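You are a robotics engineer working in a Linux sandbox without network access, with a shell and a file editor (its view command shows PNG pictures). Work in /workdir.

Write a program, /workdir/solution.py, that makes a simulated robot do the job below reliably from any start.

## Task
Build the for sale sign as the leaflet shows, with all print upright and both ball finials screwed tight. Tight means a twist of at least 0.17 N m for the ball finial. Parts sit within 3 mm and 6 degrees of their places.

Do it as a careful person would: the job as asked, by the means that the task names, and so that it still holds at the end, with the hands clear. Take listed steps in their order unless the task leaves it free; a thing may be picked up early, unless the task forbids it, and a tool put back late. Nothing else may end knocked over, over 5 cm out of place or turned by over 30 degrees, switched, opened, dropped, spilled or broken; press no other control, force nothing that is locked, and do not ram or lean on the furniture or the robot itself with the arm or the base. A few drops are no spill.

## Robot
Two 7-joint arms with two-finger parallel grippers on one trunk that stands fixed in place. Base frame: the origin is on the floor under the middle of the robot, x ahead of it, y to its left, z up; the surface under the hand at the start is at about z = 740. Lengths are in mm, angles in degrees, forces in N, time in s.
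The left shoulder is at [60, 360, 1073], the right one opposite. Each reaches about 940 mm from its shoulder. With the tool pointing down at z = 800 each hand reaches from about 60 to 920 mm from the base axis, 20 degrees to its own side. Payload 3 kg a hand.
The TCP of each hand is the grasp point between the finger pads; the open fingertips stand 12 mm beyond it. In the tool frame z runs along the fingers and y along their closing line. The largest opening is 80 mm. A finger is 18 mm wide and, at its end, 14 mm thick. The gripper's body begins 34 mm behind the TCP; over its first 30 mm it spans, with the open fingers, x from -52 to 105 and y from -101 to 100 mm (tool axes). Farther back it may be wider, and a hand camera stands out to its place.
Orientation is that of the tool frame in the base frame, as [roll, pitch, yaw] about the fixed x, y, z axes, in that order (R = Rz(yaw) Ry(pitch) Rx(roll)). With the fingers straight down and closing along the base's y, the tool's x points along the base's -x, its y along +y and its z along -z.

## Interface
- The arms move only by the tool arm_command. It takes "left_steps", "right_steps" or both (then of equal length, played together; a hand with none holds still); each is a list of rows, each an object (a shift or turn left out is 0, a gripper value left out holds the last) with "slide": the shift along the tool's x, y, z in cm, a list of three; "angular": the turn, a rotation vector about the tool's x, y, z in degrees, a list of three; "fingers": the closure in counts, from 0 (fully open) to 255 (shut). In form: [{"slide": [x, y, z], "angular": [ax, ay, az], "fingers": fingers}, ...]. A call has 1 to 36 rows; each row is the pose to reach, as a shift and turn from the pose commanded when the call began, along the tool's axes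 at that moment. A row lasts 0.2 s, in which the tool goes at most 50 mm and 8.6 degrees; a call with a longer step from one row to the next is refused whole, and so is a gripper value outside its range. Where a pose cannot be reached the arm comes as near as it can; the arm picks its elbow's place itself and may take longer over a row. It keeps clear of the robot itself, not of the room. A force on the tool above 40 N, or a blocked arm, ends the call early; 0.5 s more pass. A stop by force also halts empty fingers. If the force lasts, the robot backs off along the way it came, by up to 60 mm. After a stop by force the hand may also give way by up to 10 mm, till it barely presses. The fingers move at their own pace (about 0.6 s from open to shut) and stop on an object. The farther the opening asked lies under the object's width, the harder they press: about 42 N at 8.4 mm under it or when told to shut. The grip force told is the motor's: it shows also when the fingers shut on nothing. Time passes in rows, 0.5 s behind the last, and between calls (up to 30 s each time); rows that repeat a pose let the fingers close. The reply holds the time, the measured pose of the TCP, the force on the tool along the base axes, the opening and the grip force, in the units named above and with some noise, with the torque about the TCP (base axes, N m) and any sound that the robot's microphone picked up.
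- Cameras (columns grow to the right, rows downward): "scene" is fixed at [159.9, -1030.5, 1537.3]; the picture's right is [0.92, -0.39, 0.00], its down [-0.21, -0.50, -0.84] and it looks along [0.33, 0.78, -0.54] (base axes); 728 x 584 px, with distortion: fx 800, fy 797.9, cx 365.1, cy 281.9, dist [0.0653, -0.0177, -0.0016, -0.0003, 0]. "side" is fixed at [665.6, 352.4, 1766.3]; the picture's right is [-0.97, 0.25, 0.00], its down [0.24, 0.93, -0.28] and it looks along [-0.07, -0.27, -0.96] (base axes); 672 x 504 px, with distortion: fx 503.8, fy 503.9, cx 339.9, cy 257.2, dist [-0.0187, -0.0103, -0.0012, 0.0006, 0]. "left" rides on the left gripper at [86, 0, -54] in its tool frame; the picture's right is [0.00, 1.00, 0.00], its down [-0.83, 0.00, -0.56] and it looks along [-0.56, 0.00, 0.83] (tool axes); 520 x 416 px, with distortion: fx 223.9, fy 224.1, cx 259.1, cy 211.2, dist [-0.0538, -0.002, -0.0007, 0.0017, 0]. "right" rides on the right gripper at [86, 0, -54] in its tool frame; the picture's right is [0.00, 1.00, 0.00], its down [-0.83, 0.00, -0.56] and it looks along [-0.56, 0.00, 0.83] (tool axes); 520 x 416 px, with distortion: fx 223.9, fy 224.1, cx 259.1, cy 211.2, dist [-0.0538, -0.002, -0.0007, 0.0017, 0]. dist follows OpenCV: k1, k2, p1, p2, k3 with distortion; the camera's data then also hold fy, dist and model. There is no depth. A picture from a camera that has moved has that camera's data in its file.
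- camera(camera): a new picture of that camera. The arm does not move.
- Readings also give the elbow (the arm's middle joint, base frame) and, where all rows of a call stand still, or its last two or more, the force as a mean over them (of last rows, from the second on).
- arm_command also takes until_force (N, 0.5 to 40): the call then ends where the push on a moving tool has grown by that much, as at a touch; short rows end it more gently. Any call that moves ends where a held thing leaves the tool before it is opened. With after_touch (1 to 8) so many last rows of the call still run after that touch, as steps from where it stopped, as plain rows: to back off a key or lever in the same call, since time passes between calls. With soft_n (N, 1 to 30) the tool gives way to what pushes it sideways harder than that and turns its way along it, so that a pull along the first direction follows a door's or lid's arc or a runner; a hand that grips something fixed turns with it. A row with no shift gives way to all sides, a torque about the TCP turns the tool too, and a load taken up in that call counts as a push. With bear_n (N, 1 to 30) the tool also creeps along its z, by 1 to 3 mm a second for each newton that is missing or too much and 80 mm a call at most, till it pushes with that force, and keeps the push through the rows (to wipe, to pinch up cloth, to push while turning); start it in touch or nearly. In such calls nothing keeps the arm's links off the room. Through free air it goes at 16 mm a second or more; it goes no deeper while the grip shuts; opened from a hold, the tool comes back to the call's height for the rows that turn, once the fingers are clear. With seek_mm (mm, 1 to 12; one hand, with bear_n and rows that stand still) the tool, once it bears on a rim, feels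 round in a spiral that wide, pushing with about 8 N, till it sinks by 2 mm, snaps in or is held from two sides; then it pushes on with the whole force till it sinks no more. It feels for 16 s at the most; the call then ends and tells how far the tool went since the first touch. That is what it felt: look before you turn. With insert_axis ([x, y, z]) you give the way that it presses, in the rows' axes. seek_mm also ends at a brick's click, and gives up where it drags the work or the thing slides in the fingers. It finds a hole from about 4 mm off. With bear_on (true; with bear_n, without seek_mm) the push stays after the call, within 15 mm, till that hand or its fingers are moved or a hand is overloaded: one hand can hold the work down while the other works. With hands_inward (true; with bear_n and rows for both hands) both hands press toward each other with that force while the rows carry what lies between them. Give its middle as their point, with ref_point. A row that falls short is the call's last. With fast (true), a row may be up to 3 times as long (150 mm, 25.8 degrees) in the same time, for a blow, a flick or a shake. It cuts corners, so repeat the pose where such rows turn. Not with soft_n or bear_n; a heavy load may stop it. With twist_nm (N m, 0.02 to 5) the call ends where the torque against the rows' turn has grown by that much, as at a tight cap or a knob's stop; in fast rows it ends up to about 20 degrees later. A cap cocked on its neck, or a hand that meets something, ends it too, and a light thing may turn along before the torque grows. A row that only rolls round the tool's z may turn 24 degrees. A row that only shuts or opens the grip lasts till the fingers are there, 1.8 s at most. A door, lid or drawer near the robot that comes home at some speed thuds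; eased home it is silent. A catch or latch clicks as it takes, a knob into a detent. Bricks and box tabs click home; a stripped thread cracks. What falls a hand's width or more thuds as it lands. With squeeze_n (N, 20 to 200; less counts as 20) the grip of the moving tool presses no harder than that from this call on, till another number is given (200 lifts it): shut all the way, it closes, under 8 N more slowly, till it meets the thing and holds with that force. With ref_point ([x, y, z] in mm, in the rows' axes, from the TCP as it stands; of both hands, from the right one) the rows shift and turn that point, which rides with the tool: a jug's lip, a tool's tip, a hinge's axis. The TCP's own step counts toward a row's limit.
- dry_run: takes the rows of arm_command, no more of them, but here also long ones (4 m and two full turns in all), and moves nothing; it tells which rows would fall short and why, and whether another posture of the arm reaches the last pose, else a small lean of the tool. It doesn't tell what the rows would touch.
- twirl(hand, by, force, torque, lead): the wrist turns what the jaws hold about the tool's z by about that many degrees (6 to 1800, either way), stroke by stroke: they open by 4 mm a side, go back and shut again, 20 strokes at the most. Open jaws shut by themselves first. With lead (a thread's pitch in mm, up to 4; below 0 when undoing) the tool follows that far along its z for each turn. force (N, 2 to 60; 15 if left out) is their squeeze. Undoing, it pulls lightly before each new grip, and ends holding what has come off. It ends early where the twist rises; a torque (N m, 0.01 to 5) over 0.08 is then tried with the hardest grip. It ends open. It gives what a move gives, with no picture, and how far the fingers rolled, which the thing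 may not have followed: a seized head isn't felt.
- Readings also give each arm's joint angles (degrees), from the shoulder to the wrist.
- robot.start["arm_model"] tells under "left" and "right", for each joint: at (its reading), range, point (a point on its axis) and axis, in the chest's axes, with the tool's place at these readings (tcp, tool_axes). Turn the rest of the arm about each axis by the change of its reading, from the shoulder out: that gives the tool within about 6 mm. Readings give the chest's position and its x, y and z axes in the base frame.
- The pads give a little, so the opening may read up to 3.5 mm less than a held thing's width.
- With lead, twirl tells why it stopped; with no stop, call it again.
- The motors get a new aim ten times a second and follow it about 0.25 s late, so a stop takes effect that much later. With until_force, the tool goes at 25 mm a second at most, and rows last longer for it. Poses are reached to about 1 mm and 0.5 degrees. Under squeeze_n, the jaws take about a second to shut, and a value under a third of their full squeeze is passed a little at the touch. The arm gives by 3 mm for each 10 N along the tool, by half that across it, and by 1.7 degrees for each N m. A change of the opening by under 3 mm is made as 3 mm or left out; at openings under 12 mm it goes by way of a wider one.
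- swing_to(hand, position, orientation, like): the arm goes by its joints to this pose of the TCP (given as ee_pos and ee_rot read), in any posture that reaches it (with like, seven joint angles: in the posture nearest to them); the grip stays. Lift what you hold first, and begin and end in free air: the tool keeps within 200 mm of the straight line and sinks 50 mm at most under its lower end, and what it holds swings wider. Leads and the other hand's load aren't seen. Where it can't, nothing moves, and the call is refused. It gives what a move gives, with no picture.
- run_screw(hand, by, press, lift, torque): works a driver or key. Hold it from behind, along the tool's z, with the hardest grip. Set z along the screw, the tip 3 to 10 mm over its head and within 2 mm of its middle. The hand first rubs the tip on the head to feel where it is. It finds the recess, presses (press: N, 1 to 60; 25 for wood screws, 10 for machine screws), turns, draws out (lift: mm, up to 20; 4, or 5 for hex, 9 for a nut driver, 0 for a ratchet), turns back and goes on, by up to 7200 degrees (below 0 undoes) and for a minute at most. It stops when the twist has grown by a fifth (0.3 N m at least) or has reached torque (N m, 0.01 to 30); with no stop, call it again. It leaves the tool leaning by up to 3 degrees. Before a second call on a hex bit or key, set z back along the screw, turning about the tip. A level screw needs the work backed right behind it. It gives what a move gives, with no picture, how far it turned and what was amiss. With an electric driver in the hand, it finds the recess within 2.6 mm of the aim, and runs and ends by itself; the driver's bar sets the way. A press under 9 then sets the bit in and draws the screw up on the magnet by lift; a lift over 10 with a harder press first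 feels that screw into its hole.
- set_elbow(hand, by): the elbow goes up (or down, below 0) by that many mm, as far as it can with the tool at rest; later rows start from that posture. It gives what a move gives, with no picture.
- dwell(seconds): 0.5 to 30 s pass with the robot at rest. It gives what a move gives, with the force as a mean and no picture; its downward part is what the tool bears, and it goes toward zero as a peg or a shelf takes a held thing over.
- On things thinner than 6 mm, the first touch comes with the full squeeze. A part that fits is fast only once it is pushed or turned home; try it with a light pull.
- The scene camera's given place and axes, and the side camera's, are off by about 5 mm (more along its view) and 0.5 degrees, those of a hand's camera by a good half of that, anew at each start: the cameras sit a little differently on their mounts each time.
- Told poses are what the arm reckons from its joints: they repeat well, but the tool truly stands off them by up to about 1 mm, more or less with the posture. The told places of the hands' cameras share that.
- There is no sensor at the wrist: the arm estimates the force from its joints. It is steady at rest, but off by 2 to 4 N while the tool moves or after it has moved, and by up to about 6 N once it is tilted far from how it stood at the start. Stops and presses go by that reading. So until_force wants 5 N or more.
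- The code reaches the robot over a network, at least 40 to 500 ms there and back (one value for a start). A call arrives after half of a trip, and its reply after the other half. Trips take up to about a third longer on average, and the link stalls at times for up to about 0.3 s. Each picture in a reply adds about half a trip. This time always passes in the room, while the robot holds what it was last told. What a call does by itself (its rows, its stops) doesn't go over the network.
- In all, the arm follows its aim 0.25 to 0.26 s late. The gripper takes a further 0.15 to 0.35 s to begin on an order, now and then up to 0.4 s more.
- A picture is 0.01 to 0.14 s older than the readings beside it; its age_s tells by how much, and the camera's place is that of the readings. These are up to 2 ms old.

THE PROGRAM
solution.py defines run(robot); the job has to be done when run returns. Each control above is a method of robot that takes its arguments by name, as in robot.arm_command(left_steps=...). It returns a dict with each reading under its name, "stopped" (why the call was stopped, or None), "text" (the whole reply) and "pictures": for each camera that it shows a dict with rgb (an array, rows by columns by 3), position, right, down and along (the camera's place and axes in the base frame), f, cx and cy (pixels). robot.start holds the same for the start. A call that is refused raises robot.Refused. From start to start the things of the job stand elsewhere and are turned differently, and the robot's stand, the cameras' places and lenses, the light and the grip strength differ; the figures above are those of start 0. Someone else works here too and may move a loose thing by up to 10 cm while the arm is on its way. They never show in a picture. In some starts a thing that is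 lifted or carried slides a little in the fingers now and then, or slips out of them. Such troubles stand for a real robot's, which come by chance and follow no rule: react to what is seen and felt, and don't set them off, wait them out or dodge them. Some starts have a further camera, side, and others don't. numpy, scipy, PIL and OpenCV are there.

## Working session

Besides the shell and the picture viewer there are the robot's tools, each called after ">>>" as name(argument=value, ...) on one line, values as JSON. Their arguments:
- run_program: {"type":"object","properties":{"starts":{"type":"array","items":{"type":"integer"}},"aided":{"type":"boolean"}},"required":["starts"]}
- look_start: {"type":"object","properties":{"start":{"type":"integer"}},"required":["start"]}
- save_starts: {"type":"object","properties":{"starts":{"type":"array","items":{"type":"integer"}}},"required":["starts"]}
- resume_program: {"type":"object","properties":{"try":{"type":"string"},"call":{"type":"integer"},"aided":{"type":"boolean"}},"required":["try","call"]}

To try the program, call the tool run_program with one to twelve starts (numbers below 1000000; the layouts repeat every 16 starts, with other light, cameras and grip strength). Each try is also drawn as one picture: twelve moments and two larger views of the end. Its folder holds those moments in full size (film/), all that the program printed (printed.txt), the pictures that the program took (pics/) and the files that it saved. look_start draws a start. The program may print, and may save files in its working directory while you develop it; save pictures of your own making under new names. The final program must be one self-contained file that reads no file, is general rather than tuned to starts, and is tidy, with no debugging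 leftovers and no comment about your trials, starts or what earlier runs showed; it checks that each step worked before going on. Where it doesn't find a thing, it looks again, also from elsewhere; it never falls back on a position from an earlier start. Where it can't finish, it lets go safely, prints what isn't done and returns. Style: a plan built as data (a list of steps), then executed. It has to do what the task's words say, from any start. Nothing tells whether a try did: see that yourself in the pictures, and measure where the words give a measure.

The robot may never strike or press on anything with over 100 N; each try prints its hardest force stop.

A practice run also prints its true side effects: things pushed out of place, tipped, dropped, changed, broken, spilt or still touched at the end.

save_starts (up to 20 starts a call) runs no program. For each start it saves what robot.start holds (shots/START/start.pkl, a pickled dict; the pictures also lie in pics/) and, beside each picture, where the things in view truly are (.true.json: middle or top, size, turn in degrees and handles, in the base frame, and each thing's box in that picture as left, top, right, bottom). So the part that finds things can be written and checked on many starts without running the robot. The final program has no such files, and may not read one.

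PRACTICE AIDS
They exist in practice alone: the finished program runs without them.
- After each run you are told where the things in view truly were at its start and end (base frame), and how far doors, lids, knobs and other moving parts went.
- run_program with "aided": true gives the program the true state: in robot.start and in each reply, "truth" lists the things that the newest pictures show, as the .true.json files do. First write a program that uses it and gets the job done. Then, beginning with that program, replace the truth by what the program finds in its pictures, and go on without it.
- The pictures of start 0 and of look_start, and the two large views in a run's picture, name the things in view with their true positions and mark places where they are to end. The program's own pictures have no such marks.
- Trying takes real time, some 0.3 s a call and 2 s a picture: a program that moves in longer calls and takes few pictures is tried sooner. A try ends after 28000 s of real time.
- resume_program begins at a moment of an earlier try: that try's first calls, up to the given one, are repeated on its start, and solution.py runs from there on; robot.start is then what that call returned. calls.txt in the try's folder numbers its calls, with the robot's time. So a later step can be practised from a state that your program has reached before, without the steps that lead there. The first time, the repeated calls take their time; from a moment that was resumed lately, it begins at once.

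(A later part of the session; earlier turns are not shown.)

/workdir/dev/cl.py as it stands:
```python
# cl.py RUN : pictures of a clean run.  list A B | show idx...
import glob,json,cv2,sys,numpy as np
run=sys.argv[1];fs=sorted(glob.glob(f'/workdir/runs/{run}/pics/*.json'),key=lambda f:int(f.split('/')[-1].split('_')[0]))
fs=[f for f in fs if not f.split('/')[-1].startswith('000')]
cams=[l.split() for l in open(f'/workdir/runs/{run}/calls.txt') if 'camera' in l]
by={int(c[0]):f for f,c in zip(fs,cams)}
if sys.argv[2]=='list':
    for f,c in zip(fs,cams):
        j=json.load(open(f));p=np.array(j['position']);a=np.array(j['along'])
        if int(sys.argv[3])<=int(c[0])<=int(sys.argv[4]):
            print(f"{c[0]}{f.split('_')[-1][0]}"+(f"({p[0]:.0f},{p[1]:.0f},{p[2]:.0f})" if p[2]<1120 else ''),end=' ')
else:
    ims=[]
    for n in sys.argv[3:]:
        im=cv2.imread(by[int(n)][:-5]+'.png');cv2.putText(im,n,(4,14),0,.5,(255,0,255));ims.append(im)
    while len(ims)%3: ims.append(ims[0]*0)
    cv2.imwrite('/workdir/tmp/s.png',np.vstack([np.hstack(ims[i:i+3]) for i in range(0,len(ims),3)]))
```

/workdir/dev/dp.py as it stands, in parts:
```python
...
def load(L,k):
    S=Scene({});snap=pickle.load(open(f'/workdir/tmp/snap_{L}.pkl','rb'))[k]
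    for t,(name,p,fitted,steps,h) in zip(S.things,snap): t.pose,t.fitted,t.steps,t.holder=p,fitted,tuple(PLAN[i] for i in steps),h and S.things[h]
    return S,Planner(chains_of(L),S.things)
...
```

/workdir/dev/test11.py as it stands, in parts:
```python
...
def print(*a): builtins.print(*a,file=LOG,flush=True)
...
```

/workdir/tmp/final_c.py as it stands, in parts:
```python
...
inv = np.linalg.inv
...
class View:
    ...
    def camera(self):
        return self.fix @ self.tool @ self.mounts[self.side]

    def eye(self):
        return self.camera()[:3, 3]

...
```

View /workdir/tmp/s.png

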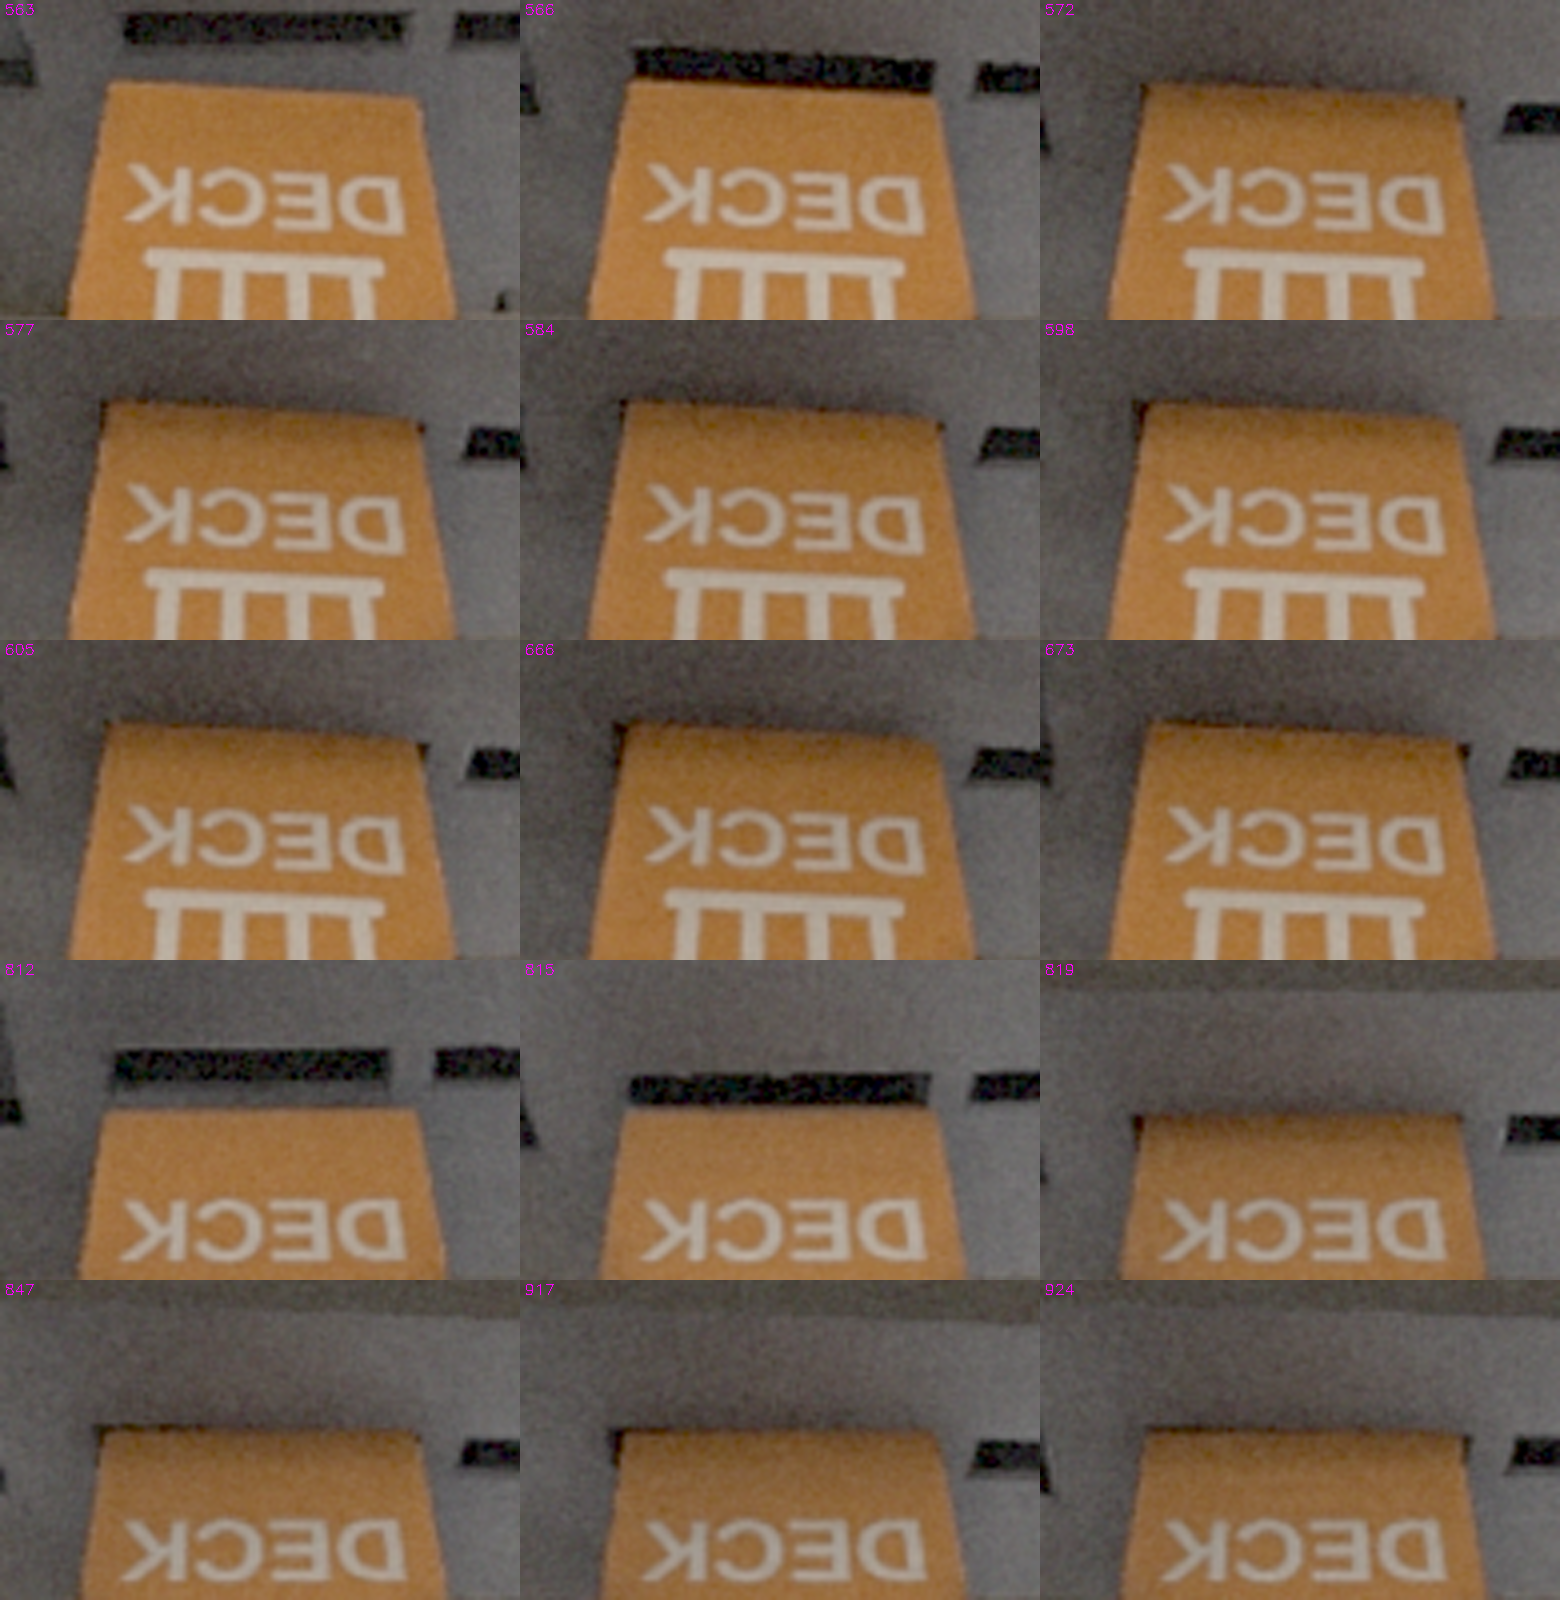

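```bash
cd /workdir; cat > solution.py <<'E'
import numpy as np
from scipy.spatial.transform import Rotation
def show(r,tag):
    print(tag,r['right_ee_pos'],r['right_ee_rot'],'F',r['right_wrist_force'],'T',r['right_ft_torque'],r['right_joint angles'],r['stopped'])
    print('   ',' | '.join(l[:200] for l in r['text'].split('\n') if l and not l.startswith(('left_','right_','chest','time','truth'))))
def run(robot):
    r=robot.start;show(r,'start')
    R=Rotation.from_euler('xyz',r['right_ee_rot'],degrees=True).as_matrix()
    def down(mm,n,**k):
        d=R.T@np.array([0,0,-mm/10])
        return robot.arm_command(right_steps=[{'slide':(d*(i+1)/n).tolist()} for i in range(n)]+[{'slide':d.tolist()}]*3,**k)
    for c in ('right','left','scene'):
        t=robot.camera(camera=c)
    print([ (x['name'],x['centre'],x['tilt'],x['yaw']) for x in robot.camera(camera='right').get('truth',[])])
    show(down(-4,2),'up')
    for i in range(9):
        show(down(1.2,1),f'down{i}')
        print([ (x['name'],x['centre'],x['tilt'],x['yaw']) for x in robot.camera(camera='right').get('truth',[]) if 'orange' in x['name'] or 'base' in x['name']])
    for c in ('left','scene'): robot.camera(camera=c)
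E
```

```text
(no output)
```

>>> resume_program(try="061_start221", call=572, aided=true)

```text
start 221: the program ran to its end; ended at 1516 s after 25 calls; force stops 0; side effects: sg deck is still touched; picture: runs/062_start221/film.png
truly, at the start (base frame, mm): sign base middle [753.0, -53.0, 827.0], turned 92.0 degrees; phone strip middle [546.0, 115.0, 762.0], turned -106.0 degrees; for sale panel middle [604.0, 99.0, 792.0], turned -106.0 degrees; open house plate middle [489.0, 132.0, 765.0], turned -106.0 degrees; green feature tile middle [415.0, 90.0, 769.0], turned -106.0 degrees; teal feature tile middle [447.0, 205.0, 769.0], turned -106.0 degrees; orange feature tile middle [431.0, 148.0, 769.0], turned -106.0 degrees; grooved post middle [783.0, -312.0, 816.0], turned -90.0 degrees; grooved post middle [782.0, -432.0, 816.0], turned -90.0 degrees; top rail middle [560.0, -117.0, 747.0], turned 33.0 degrees; card holder middle [430.0, -336.0, 757.0], turned -63.0 degrees; business card pack middle [418.0, -240.0, 765.0], turned 146.0 degrees; desk pen middle [782.0, -372.0, 806.0], turned -90.0 degrees; ball finial middle [572.0, -269.0, 752.0], turned -63.0 degrees; ball finial middle [635.0, -231.0, 752.0], turned -36.0 degrees; slotted panel holder middle [517.0, 123.0, 750.0], turned -106.0 degrees
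truly, at the end (base frame, mm): sign base middle [751.0, -113.0, 827.0], turned 91.0 degrees; phone strip middle [711.0, -115.0, 780.0], turned 91.0 degrees; for sale panel middle [711.0, -114.0, 842.0], turned -89.0 degrees; open house plate middle [711.0, -115.0, 913.0], turned -89.0 degrees; green feature tile middle [415.0, 90.0, 769.0], turned -106.0 degrees; teal feature tile middle [447.0, 205.0, 769.0], turned -106.0 degrees; orange feature tile middle [792.0, -140.0, 785.0], turned -89.0 degrees; grooved post middle [709.0, -27.0, 822.0], turned 91.0 degrees; grooved post middle [713.0, -203.0, 822.0], turned -89.0 degrees; top rail middle [711.0, -114.0, 896.0], turned 91.0 degrees; card holder middle [430.0, -336.0, 757.0], turned -63.0 degrees; business card pack middle [418.0, -240.0, 765.0], turned 146.0 degrees; desk pen middle [782.0, -372.0, 806.0], turned -90.0 degrees; ball finial middle [709.0, -26.0, 922.0], turned -72.0 degrees; ball finial middle [713.0, -202.0, 922.0], turned -164.0 degrees; sign leaflet middle [982.0, 42.0, 873.0], turned -87.0 degrees
n1 [789.9, -139.4, 812.7] [179.6, 7.5, 5.6] F [-3.0, -0.7, 0.1] T [0.05, -0.54, -0.04] [16.2, 65.7, 0.7, 50.9, 0.4, 70.8, -169.2] None
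    right joints allow a turn about the tool's z of: [300.0, -40.0]
[('sign base', [751.0, -113.0, 827.0], 0, 91.0), ('orange feature tile', [793.0, -140.0, 788.0], 0, -89.0)]
down2 [789.9, -139.3, 811.3] [179.6, 7.5, 5.6] F [-2.8, -0.4, 0.3] T [0.07, -0.64, 0.0] [16.2, 65.9, 0.7, 50.8, 0.4, 70.8, -169.2] None
    right joints allow a turn about the tool's z of: [300.0, -40.0]
[('sign base', [751.0, -113.0, 827.0], 0, 91.0), ('orange feature tile', [793.0, -140.0, 787.0], 0, -89.0)]
down3 [789.9, -139.3, 810.8] [179.7, 7.6, 5.6] F [-3.6, -0.4, 2.9] T [0.09, -0.59, 0.07] [16.2, 66.0, 0.8, 50.7, 0.4, 70.8, -169.2] None
    right joints allow a turn about the tool's z of: [300.0, -40.0]
[('sign base', [751.0, -113.0, 827.0], 0, 91.0), ('orange feature tile', [793.0, -140.0, 786.0], 0, -89.0)]
down4 [789.8, -139.4, 810.7] [179.7, 7.6, 5.6] F [-4.3, -0.7, 4.7] T [0.11, -0.56, 0.09] [16.1, 66.0, 0.8, 50.7, 0.4, 70.8, -169.3] None
    right joints allow a turn about the tool's z of: [300.0, -40.0]
[('sign base', [751.0, -113.0, 827.0], 0, 91.0), ('orange feature tile', [793.0, -140.0, 786.0], 0, -89.0)]
down5 [789.8, -139.4, 810.5] [179.8, 7.6, 5.7] F [-5.1, -1.0, 6.4] T [0.14, -0.54, 0.1] [16.1, 66.0, 0.9, 50.7, 0.4, 70.8, -169.3] None
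    right joints allow a turn about the tool's z of: [300.0, -40.0]
[('sign base', [751.0, -113.0, 827.0], 0, 91.0), ('orange feature tile', [793.0, -140.0, 786.0], 0, -89.0)]
down6 [789.7, -139.4, 810.4] [179.8, 7.6, 5.7] F [-6.0, -1.3, 8.1] T [0.15, -0.51, 0.12] [16.1, 66.0, 0.9, 50.7, 0.4, 70.8, -169.4] None
    right joints allow a turn about the tool's z of: [300.0, -40.0]
[('sign base', [751.0, -113.0, 827.0], 0, 91.0), ('orange feature tile', [793.0, -140.0, 786.0], 0, -89.0)]
down7 [789.6, -139.3, 810.3] [179.9, 7.6, 5.7] F [-6.8, -1.6, 9.8] T [0.18, -0.47, 0.14] [16.0, 66.1, 1.0, 50.6, 0.4, 70.8, -169.5] None
    right joints allow a turn about the tool's z of: [300.0, -40.0]
[('sign base', [751.0, -113.0, 827.0], 0, 91.0), ('orange feature tile', [792.0, -140.0, 785.0], 0, -89.0)]
down8 [789.6, -139.3, 810.0] [179.9, 7.6, 5.8] F [-7.5, -1.9, 11.7] T [0.2, -0.45, 0.15] [16.0, 66.1, 1.0, 50.6, 0.5, 70.8, -169.5] None
    right joints allow a turn about the tool's z of: [300.0, -40.0]
[('sign base', [751.0, -113.0, 827.0], 0, 91.0), ('orange feature tile', [792.0, -140.0, 785.0], 0, -89.0)]
```

```bash
cd /workdir; cat > solution.py <<'E'
import numpy as np
from scipy.spatial.transform import Rotation
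def P(r):
    m=np.eye(4);m[:3,:3]=Rotation.from_euler('xyz',r['right_ee_rot'],degrees=True).as_matrix();m[:3,3]=r['right_ee_pos'];return m
def run(robot):
    st={'aim':P(robot.start)}
    def go(T,n,**k):
        a=st['aim'];d=np.linalg.inv(a)@T;rv=Rotation.from_matrix(d[:3,:3]).as_rotvec(degrees=True)
        r=robot.arm_command(right_steps=[{'slide':(d[:3,3]/10*(i+1)/n).tolist(),'angular':(rv*(i+1)/n).tolist()} for i in range(n)],**k)
        st['aim']=P(r) if r['stopped'] else T
        return r
    T0=P(robot.start)
    def at(dx,dy,dz,yaw=0):
        T=T0.copy();T[:3,:3]=Rotation.from_euler('z',yaw,degrees=True).as_matrix()@T0[:3,:3];T[:3,3]+=(dx,dy,dz);return T
    print(T0[:3,3])
    for dx,dy,yaw in [(0,0,0),(-0.5,0,0),(-1,0,0),(-1.5,0,0),(-2,0,0),(-2.5,0,0),(0.5,0,0),(1,0,0),(-1,0,1.5),(-1,0,-1.5),(0,0,1.5),(0,0,3),(0,0,-1.5),(-1,0.7,0),(-1,-0.7,0)]:
        go(at(*(st['aim'][:2,3]-T0[:2,3]),6),3)
        go(at(dx,dy,8,yaw),2);r0=go(at(dx,dy,3.5,yaw),3)
        r=go(at(dx,dy,-4,yaw),7,until_force=5)
        t=[(x['centre'],x['tilt'],x['yaw']) for x in robot.camera(camera='right').get('truth',[]) if 'orange' in x['name']]
        print(dx,dy,yaw,'->',(P(r0)-T0)[:3,3].round(1),(P(r)-T0)[:3,3].round(1),r['right_ee_rot'],'dF',(np.array(r['right_wrist_force'])-r0['right_wrist_force']).round(1),bool(r['stopped']),t)
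E
```

```text
(no output)
```

>>> resume_program(try="061_start221", call=572, aided=true)

```text
start 221: the program ran to its end; ended at 1581 s after 75 calls; force stops 0; side effects: sg deck is still touched; picture: runs/063_start221/film.png
truly, at the start (base frame, mm): sign base middle [753.0, -53.0, 827.0], turned 92.0 degrees; phone strip middle [546.0, 115.0, 762.0], turned -106.0 degrees; for sale panel middle [604.0, 99.0, 792.0], turned -106.0 degrees; open house plate middle [489.0, 132.0, 765.0], turned -106.0 degrees; green feature tile middle [415.0, 90.0, 769.0], turned -106.0 degrees; teal feature tile middle [447.0, 205.0, 769.0], turned -106.0 degrees; orange feature tile middle [431.0, 148.0, 769.0], turned -106.0 degrees; grooved post middle [783.0, -312.0, 816.0], turned -90.0 degrees; grooved post middle [782.0, -432.0, 816.0], turned -90.0 degrees; top rail middle [560.0, -117.0, 747.0], turned 33.0 degrees; card holder middle [430.0, -336.0, 757.0], turned -63.0 degrees; business card pack middle [418.0, -240.0, 765.0], turned 146.0 degrees; desk pen middle [782.0, -372.0, 806.0], turned -90.0 degrees; ball finial middle [572.0, -269.0, 752.0], turned -63.0 degrees; ball finial middle [635.0, -231.0, 752.0], turned -36.0 degrees; slotted panel holder middle [517.0, 123.0, 750.0], turned -106.0 degrees
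truly, at the end (base frame, mm): sign base middle [751.0, -113.0, 827.0], turned 91.0 degrees; phone strip middle [711.0, -115.0, 780.0], turned 91.0 degrees; for sale panel middle [711.0, -114.0, 842.0], turned -89.0 degrees; open house plate middle [711.0, -115.0, 913.0], turned -89.0 degrees; green feature tile middle [415.0, 90.0, 769.0], turned -106.0 degrees; teal feature tile middle [447.0, 205.0, 769.0], turned -106.0 degrees; orange feature tile middle [792.0, -141.0, 785.0], turned -88.0 degrees; grooved post middle [709.0, -27.0, 822.0], turned 91.0 degrees; grooved post middle [713.0, -203.0, 822.0], turned -89.0 degrees; top rail middle [711.0, -114.0, 896.0], turned 91.0 degrees; card holder middle [430.0, -336.0, 757.0], turned -63.0 degrees; business card pack middle [418.0, -240.0, 765.0], turned 146.0 degrees; desk pen middle [782.0, -372.0, 806.0], turned -90.0 degrees; ball finial middle [709.0, -26.0, 922.0], turned -72.0 degrees; ball finial middle [713.0, -202.0, 922.0], turned -164.0 degrees; sign leaflet middle [982.0, 42.0, 873.0], turned -87.0 degrees
[ 789.9 -139.3  810.8]
0 0 0 -> [-0.2 -0.3  3.5] [-0.4 -0.3 -0.2] [179.6, 7.6, 5.6] dF [-0.1  0.6 -0.8] True [([793.0, -140.0, 786.0], 0, -89.0)]
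-0.5 0 0 -> [-0.4 -0.5  3.2] [-0.4 -0.5 -0.4] [179.6, 7.6, 5.6] dF [0.  0.  0.2] True [([792.0, -140.0, 786.0], 0, -89.0)]
-1 0 0 -> [-0.6 -0.6  3.2] [-0.4 -0.5 -0.6] [179.6, 7.6, 5.6] dF [-0.1 -0.3 -0.6] True [([792.0, -141.0, 786.0], 0, -89.0)]
-1.5 0 0 -> [-1.4  0.2  4. ] [-1.3  0.1 -3.5] [179.6, 7.5, 5.6] dF [-1.4 -0.2 -0.1] False [([792.0, -140.0, 783.0], 0, -89.0)]
-2 0 0 -> [-1.9  0.3  3.6] [-1.6  0.4 -3.5] [179.5, 7.3, 5.6] dF [ 2.1 -0.8  0.6] False [([791.0, -140.0, 783.0], 1, -89.0)]
-2.5 0 0 -> [-2.   0.4  3.8] [-2.1 -0.2 -3.8] [179.6, 7.5, 5.6] dF [ 0.2 -1.2  2.6] False [([791.0, -140.0, 782.0], 1, -89.0)]
0.5 0 0 -> [0.4 0.1 3.3] [0.3 0.3 1. ] [179.6, 7.6, 5.6] dF [-0.3  0.8  1.2] True [([794.0, -140.0, 787.0], 2, -89.0)]
1 0 0 -> [ 1.3 -0.4  3.1] [ 1.5 -0.1  1.2] [179.6, 7.6, 5.6] dF [-0.3 -0.5  0.2] True [([795.0, -140.0, 787.0], 2, -89.0)]
-1 0 1.5 -> [-1.2 -0.1  2.8] [-1.1 -0.1  0.1] [179.6, 7.6, 6.9] dF [-0.5 -0.5  1. ] True [([792.0, -140.0, 786.0], 2, -87.0)]
-1 0 -1.5 -> [-1.1 -0.2  3.6] [-1.6 -0.2 -0.5] [179.6, 7.6, 4.3] dF [-0.3 -0.4 -0.3] True [([792.0, -140.0, 786.0], 2, -90.0)]
0 0 1.5 -> [ 0.5 -0.4  3.6] [ 0.4 -0.3  0.9] [179.6, 7.7, 6.9] dF [-0.7 -0.2  0.9] True [([794.0, -140.0, 787.0], 2, -87.0)]
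0 0 3 -> [0.  0.  3.2] [0.  0.1 0.9] [179.6, 7.7, 8.8] dF [0.  0.1 0.5] True [([793.0, -140.0, 787.0], 2, -85.0)]
0 0 -1.5 -> [-0.2 -1.   3.8] [ 0.4 -0.5  1. ] [179.6, 7.6, 4.2] dF [0.1 0.1 0.6] True [([794.0, -141.0, 787.0], 2, -90.0)]
-1 0.7 0 -> [-1.2  0.5  2.8] [-1.1  0.6 -0.1] [179.6, 7.6, 5.3] dF [-0.1  1.1 -0.1] True [([792.0, -139.0, 786.0], 2, -89.0)]
-1 -0.7 0 -> [-1.3 -1.3  3.6] [-1.4 -1.1 -0.7] [179.6, 7.6, 5.8] dF [0.  0.1 0.3] True [([792.0, -141.0, 785.0], 2, -88.0)]
```

```bash
cd /workdir; cp tmp/final_c.py solution.py; grep -n "def alike" -A6 src/*.py; sed -n 276,286p src/h_builder.py; python3 - <<'E'
import glob,json,numpy as np
run='061_start221';fs=sorted(glob.glob(f'/workdir/runs/{run}/pics/*.json'),key=lambda f:int(f.split('/')[-1].split('_')[0]))
fs=[f for f in fs if not f.split('/')[-1].startswith('000')]
cams=[l.split() for l in open(f'/workdir/runs/{run}/calls.txt') if 'camera' in l]
by={int(c[0]):f for f,c in zip(fs,cams)}
for n in (1252,1286,1320,1354,1388):
    j=json.load(open(by[n]));print(n,np.round(j['position']),np.round(j['along'],2),np.round(j['right'],2))
E
sed -n 1248,1290p runs/061_start221/calls.txt | tr '\n' ';'; python3 dev/cl.py 061_start221 show 1133 1137 1141 1193 1197 1201 1240 1244 1248; grep -h "poke\|^TAKE\|^MOVE\|sink" runs/05[0-9]_*/log.txt runs/04[0-9]_*/log.txt 2>/dev/null | python3 -c "
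import sys,collections
cur=None;n=0;H=collections.defaultdict(collections.Counter);S=collections.defaultdict(collections.Counter);s=0
def flush():
    global n,s
    if n: H[cur][n]+=1;S[cur][s]+=1
    n=0;s=0
for l in sys.stdin:
    if l.startswith('TAKE'): flush();cur=l.split()[1]
    elif l.startswith('MOVE'): flush()
    elif 'poke' in l: n+=1
    else: s+=1
for k in H: print(k,'pokes',sorted(H[k].items()),'sinks',sorted(S[k].items()))
"
```

```text
src/a_head.py:97:def alike(poses, other):
src/a_head.py-98-    """Which poses are much the same as another."""
src/a_head.py-99-    close = np.linalg.norm(poses[..., :3, 3] - other[:3, 3], axis=-1) < 9
src/a_head.py-100-    return close & ((poses[..., :3, :3] * other[:3, :3]).sum((-2, -1)) > 2.9)
src/a_head.py-101-
src/a_head.py-102-
src/a_head.py-103-def pointing(yaw, lean=0.0):
    def take(self, part, choice):
        """Picks a part up."""
        arm, reach = self.use(choice.side), choice.reach
        log('TAKE',part.name,choice.side,round(choice.cost),'w',choice.width,choice.grip[:3,3],'z',choice.grip[:3,2],'tilt',round(np.degrees(np.arccos(-reach.tool[2,2].clip(-1,1)))))  #DEV
        self.travel(arm, reach)
        self.planner.shunned.append(reach.tool)
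        way = unit(UP - reach.tool[2, 1] * reach.tool[:3, 1])
        above = moved(reach.tool, 60 * way)
        arm.grip(self.widest(part, above, [80, 60, 40, choice.width + 8]))
        views = [self.look(arm)]
        arm.go(max(reach.hover, moved(above, 20 * UP), key=lambda at: at[2, 3]))
1252 [ 803.   92. 1154.] [-0.46 -0.32 -0.83] [ 0.57 -0.82  0.  ]
1286 [ 803.   92. 1154.] [-0.46 -0.32 -0.83] [ 0.58 -0.82 -0.  ]
1320 [ 803.   92. 1154.] [-0.46 -0.32 -0.83] [ 0.58 -0.82  0.  ]
1354 [ 803.   92. 1153.] [-0.46 -0.32 -0.83] [ 0.58 -0.82 -0.  ]
1388 [ 802.   92. 1153.] [-0.46 -0.32 -0.83] [ 0.57 -0.82  0.  ]
1248 2970.8 s camera;1249 2979.3 s arm_command;1250 2981.9 s swing_to;1251 2982.6 s arm_command;1252 2982.7 s camera;1253 2984.9 s arm_command;1254 2990.5 s arm_command;1255 2993.2 s arm_command;1256 2997.0 s swing_to;1257 2998.5 s arm_command;1258 3000.2 s swing_to;1259 3000.3 s camera;1260 3003.0 s swing_to;1261 3003.1 s camera;1262 3005.4 s swing_to;1263 3005.4 s camera;1264 3008.0 s swing_to;1265 3008.1 s camera;1266 3013.2 s swing_to;1267 3013.3 s camera;1268 3015.1 s swing_to;1269 3015.2 s camera;1270 3020.3 s swing_to;1271 3021.1 s arm_command;1272 3023.6 s swing_to;1273 3023.6 s camera;1274 3025.6 s swing_to;1275 3025.7 s camera;1276 3027.3 s swing_to;1277 3027.4 s camera;1278 3029.4 s swing_to;1279 3029.4 s camera;1280 3034.6 s swing_to;1281 3034.7 s camera;1282 3036.6 s swing_to;1283 3036.7 s camera;1284 3069.0 s swing_to;1285 3069.8 s arm_command;1286 3069.8 s camera;1287 3071.4 s arm_command;1288 3077.0 s arm_command;1289 3079.7 s arm_command;1290 3083.3 s swing_to;post pokes [(2, 78)] sinks [(1, 73), (2, 5)]
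strip pokes [(1, 37), (2, 2), (12, 1)] sinks [(0, 1), (1, 39)]
panel pokes [(1, 34), (4, 1), (16, 1)] sinks [(0, 1), (1, 35)]
rail pokes [(1, 29)] sinks [(1, 29)]
finial pokes [(2, 51), (4, 4), (6, 1), (12, 1), (16, 1), (18, 1), (32, 3)] sinks [(0, 3), (1, 57), (8, 2)]
plate pokes [(1, 19), (2, 7), (6, 1)] sinks [(1, 25), (2, 1), (7, 1)]
orange pokes [(1, 16), (2, 6), (3, 3), (4, 1), (5, 1), (10, 1)] sinks [(1, 25), (6, 1), (8, 2)]
teal pokes [(1, 22), (2, 5), (3, 1), (5, 1), (15, 1)] sinks [(0, 1), (1, 26), (2, 1), (8, 2)]
green pokes [(1, 17), (2, 3), (3, 5), (5, 2), (13, 1)] sinks [(1, 22), (2, 1), (3, 4), (8, 1)]
holder pokes [(1, 24), (2, 2)] sinks [(1, 26)]
pack pokes [(1, 25), (16, 8)] sinks [(0, 8), (1, 25)]
pen pokes [(2, 42)] sinks [(0, 1), (1, 39), (4, 1), (8, 1)]
```

View /workdir/tmp/s.png

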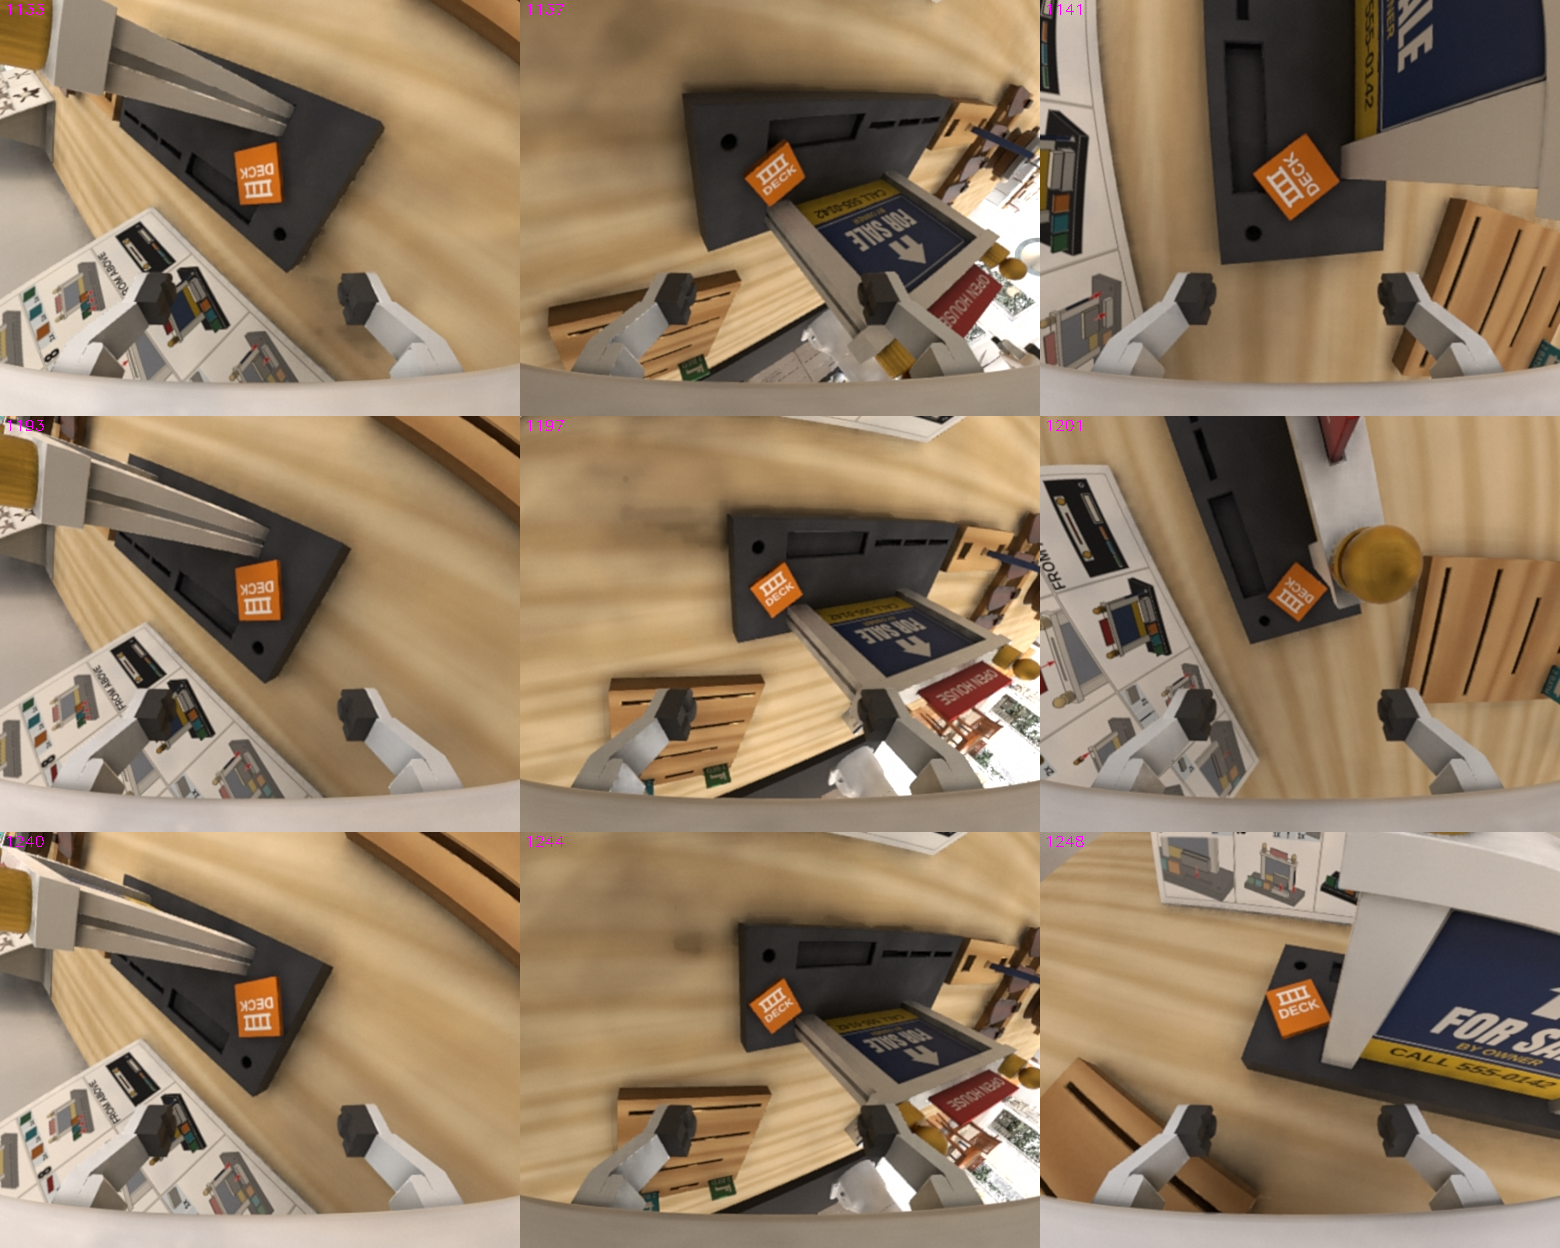

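```bash
cd /workdir; cat runs/061_start216/printed.txt; python3 dev/cl.py 061_start216 list 130 520; cat dev/p1.py; cat dev/ed.py
```

```text
Setback: the part has slipped out of the right hand.
Setback: the part has slipped out of the left hand.
Setback: no arm has a way to bring the rail.
Setback: no arm has a way to bring the rail.
Setback: no arm has a way to bring the rail.
Setback: no arm has a way to bring the rail.
Setback: the part has slipped out of the left hand.
131r(815,-310,1090) 134r(816,-309,924) 146l(643,264,1017) 147r(749,22,1041) 149l(643,264,1018) 150r(748,23,1034) 155l(643,264,1018) 156r(750,21,1022) 161l(643,264,1018) 162r(750,21,919) 169l 172l(718,460,938) 183r 184l 201l(611,185,976) 202r(719,-86,979) 204l(612,185,976) 205r(718,-85,972) 210l(612,185,976) 211r(718,-86,959) 216l(612,185,976) 217r(718,-86,941) 224l 227l(777,476,942) 240r(871,-158,1064) 241l(779,125,1038) 243r(871,-158,1064) 244l(780,124,1031) 249r(871,-158,1064) 250l(779,124,1019) 255r(871,-158,1064) 256l(778,124,978) 262l 265l(551,86,869) 276r 278r 280r 282r 284r 286r 290l 292l 294l 296l 298l 300l 304r(676,68,949) 308r(655,-99,950) 312r(437,68,950) 317r 319r 321r 323r 325r 327r 331l 333l 335l 337l 339l 341l 345r(676,66,950) 349r(654,-99,950) 353r(438,68,950) 358r 360r 362r 364r 366r 368r 372l 374l 376l 378l 380l 382l 386r(676,68,949) 390r(654,-99,950) 394r(437,68,950) 399r 401r 403r 405r 407r 409r 413l 415l 417l 419l 421l 423l 427r(677,67,949) 431r(654,-100,950) 435r(438,67,949) 440r 442r 444r 446r 448r 450r 454l 456l 458l 460l 462l 464l 468r(677,68,950) 472r(655,-99,950) 476r(437,68,950) 481l 484l(552,84,870) 495r 497r 499r 501r 503r 505r 509l 511l 513l 515l 517l 519l # offline dry run of the planner through the Builder's own decisions
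exec(open('/workdir/dev/ld.py').read())
def tilt(T): return int(np.degrees(np.arccos(np.clip(-T[2,2],-1,1))))
class R: pass
class Mock(Builder):
    def __init__(s,L):
        r=R();r.start={'stopped':None,'text':'',**start_of(L)};super().__init__(r);true_scene(TRUTH[L],s.scene);s.out=[];s.t=time.time()
    def say(s,x): s.out.append(x+(f'[{time.time()-s.t:.0f}s]' if time.time()-s.t>6 else ''));s.t=time.time()
    def put(s,side,tool,joints):
        a=s.arms[side];a.at=a.aim=tool;a.joints=a.chain.solve(tool[None],joints[None])[0][0]
    def survey(s): pass
    def park(s,a): return True
    def visit(s,arm,lk): s.lk=lk.cost;return True
    def take(s,part,c):
        s.say(f'|{part.name[:5]} {c.side[0]}{c.cost:.0f}');s.put(c.side,c.reach.tool,c.reach.joints);part.holder=None;s.held,s.hold=part,c._replace(cost=0.0);s.arms[c.side].opening=c.width
    def present(s,reach,h):
        s.put(s.hold.side,moved(reach.part,h*UP)@s.hold.grip,reach.joints)
        if len(s.watch(reach.tool@inv(s.hold.grip),30))<2: s.lk=99
    def set_down(s,reach): s.present(reach,25);s.say(f'table{reach.cost:.0f}/{s.lk:.0f}');s.held.pose=reach.part;s.held=s.hold=None
    def hand_over(s,reach,c):
        s.put(s.hold.side,reach.tool,reach.joints)
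        if len(s.watch(reach.part,15))<2: s.lk=99
        s.say(f'hand{c.cost:.0f}/{s.lk:.0f}');s.hold=c._replace(cost=0.0);s.put(c.side,c.reach.tool,c.reach.joints)
    def insert(s,reach,step):
        s.present(reach,step.depth+14);s.say(f'seat{reach.cost:.0f}t{tilt(reach.tool)}/{s.lk:.0f}');p=s.held;p.pose,p.fitted,p.steps=reach.part,True,(step,);s.held=s.hold=None
    def fetch(s,part,c,shift): s.say(f'|FETCH {part.name}');part.pose=moved(part.pose,shift*(1,1,0))
    def drag(s,part,c,sl): s.say(f'|DRAG {part.name}');s.planner.shunned.append(c.reach.tool);part.pose=slid(part,sl.shift,sl.angle)
    def tow(s,part,c,shift): s.say(f'|TOW{c.cost:.0f}');shift_along(s.scene.things,part.holder,moved(part.holder.pose,shift))
    def haul(s):
        s.say(f'|HAUL {(s.site-s.scene.base.pose)[:2,3]} {wrapped(yaw_of(s.site)-yaw_of(s.scene.base.pose)):.0f} {bool(s.planner.hauls(s.site))}');shift_along(s.scene.things,s.scene.base,s.site);s.site=None
    def screw(s,step):
        part=next(t for t in s.scene.things if PLAN[PLAN.index(step)-1] in t.steps);side,r=s.planner.upright_reach(part,part.pose,14);s.say(f'scr{side[0]}{r.cost:.0f}');part.steps+=(step,);part.pose=s.scene.base.pose@pose(step.seat)
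    def inspect(s): pass
    def review(s): s.say('site');super().review()
    def recover(s): raise Lost('trouble')
if __name__=='__main__':
  for L in map(int,sys.argv[1:]):
    B=Mock(L);t0=time.time()
    try: B.build()
    except Lost as e: B.say('LOST '+str(e))
    print(L,' '.join(B.out),round(time.time()-t0),__import__('resource').getrusage(0).ru_maxrss//1000,'MB',flush=True)
def sub(f,a,b):
    f=f if '/' in f else next(p for p in __import__('glob').glob('/workdir/src/*.py') if p.split('/')[-1].startswith(f))
    s=open(f).read();assert s.count(a)==1,(s.count(a),f,a);open(f,'w').write(s.replace(a,b))
def between(f,a,b,new):
    "replace from the start of a up to (not including) b"
    f=f if '/' in f else next(p for p in __import__('glob').glob('/workdir/src/*.py') if p.split('/')[-1].startswith(f))
    s=open(f).read();assert s.count(a)==1,(s.count(a),f,a);i=s.index(a);j=s.index(b,i+1) if b else len(s);open(f,'w').write(s[:i]+new+s[j:])
```

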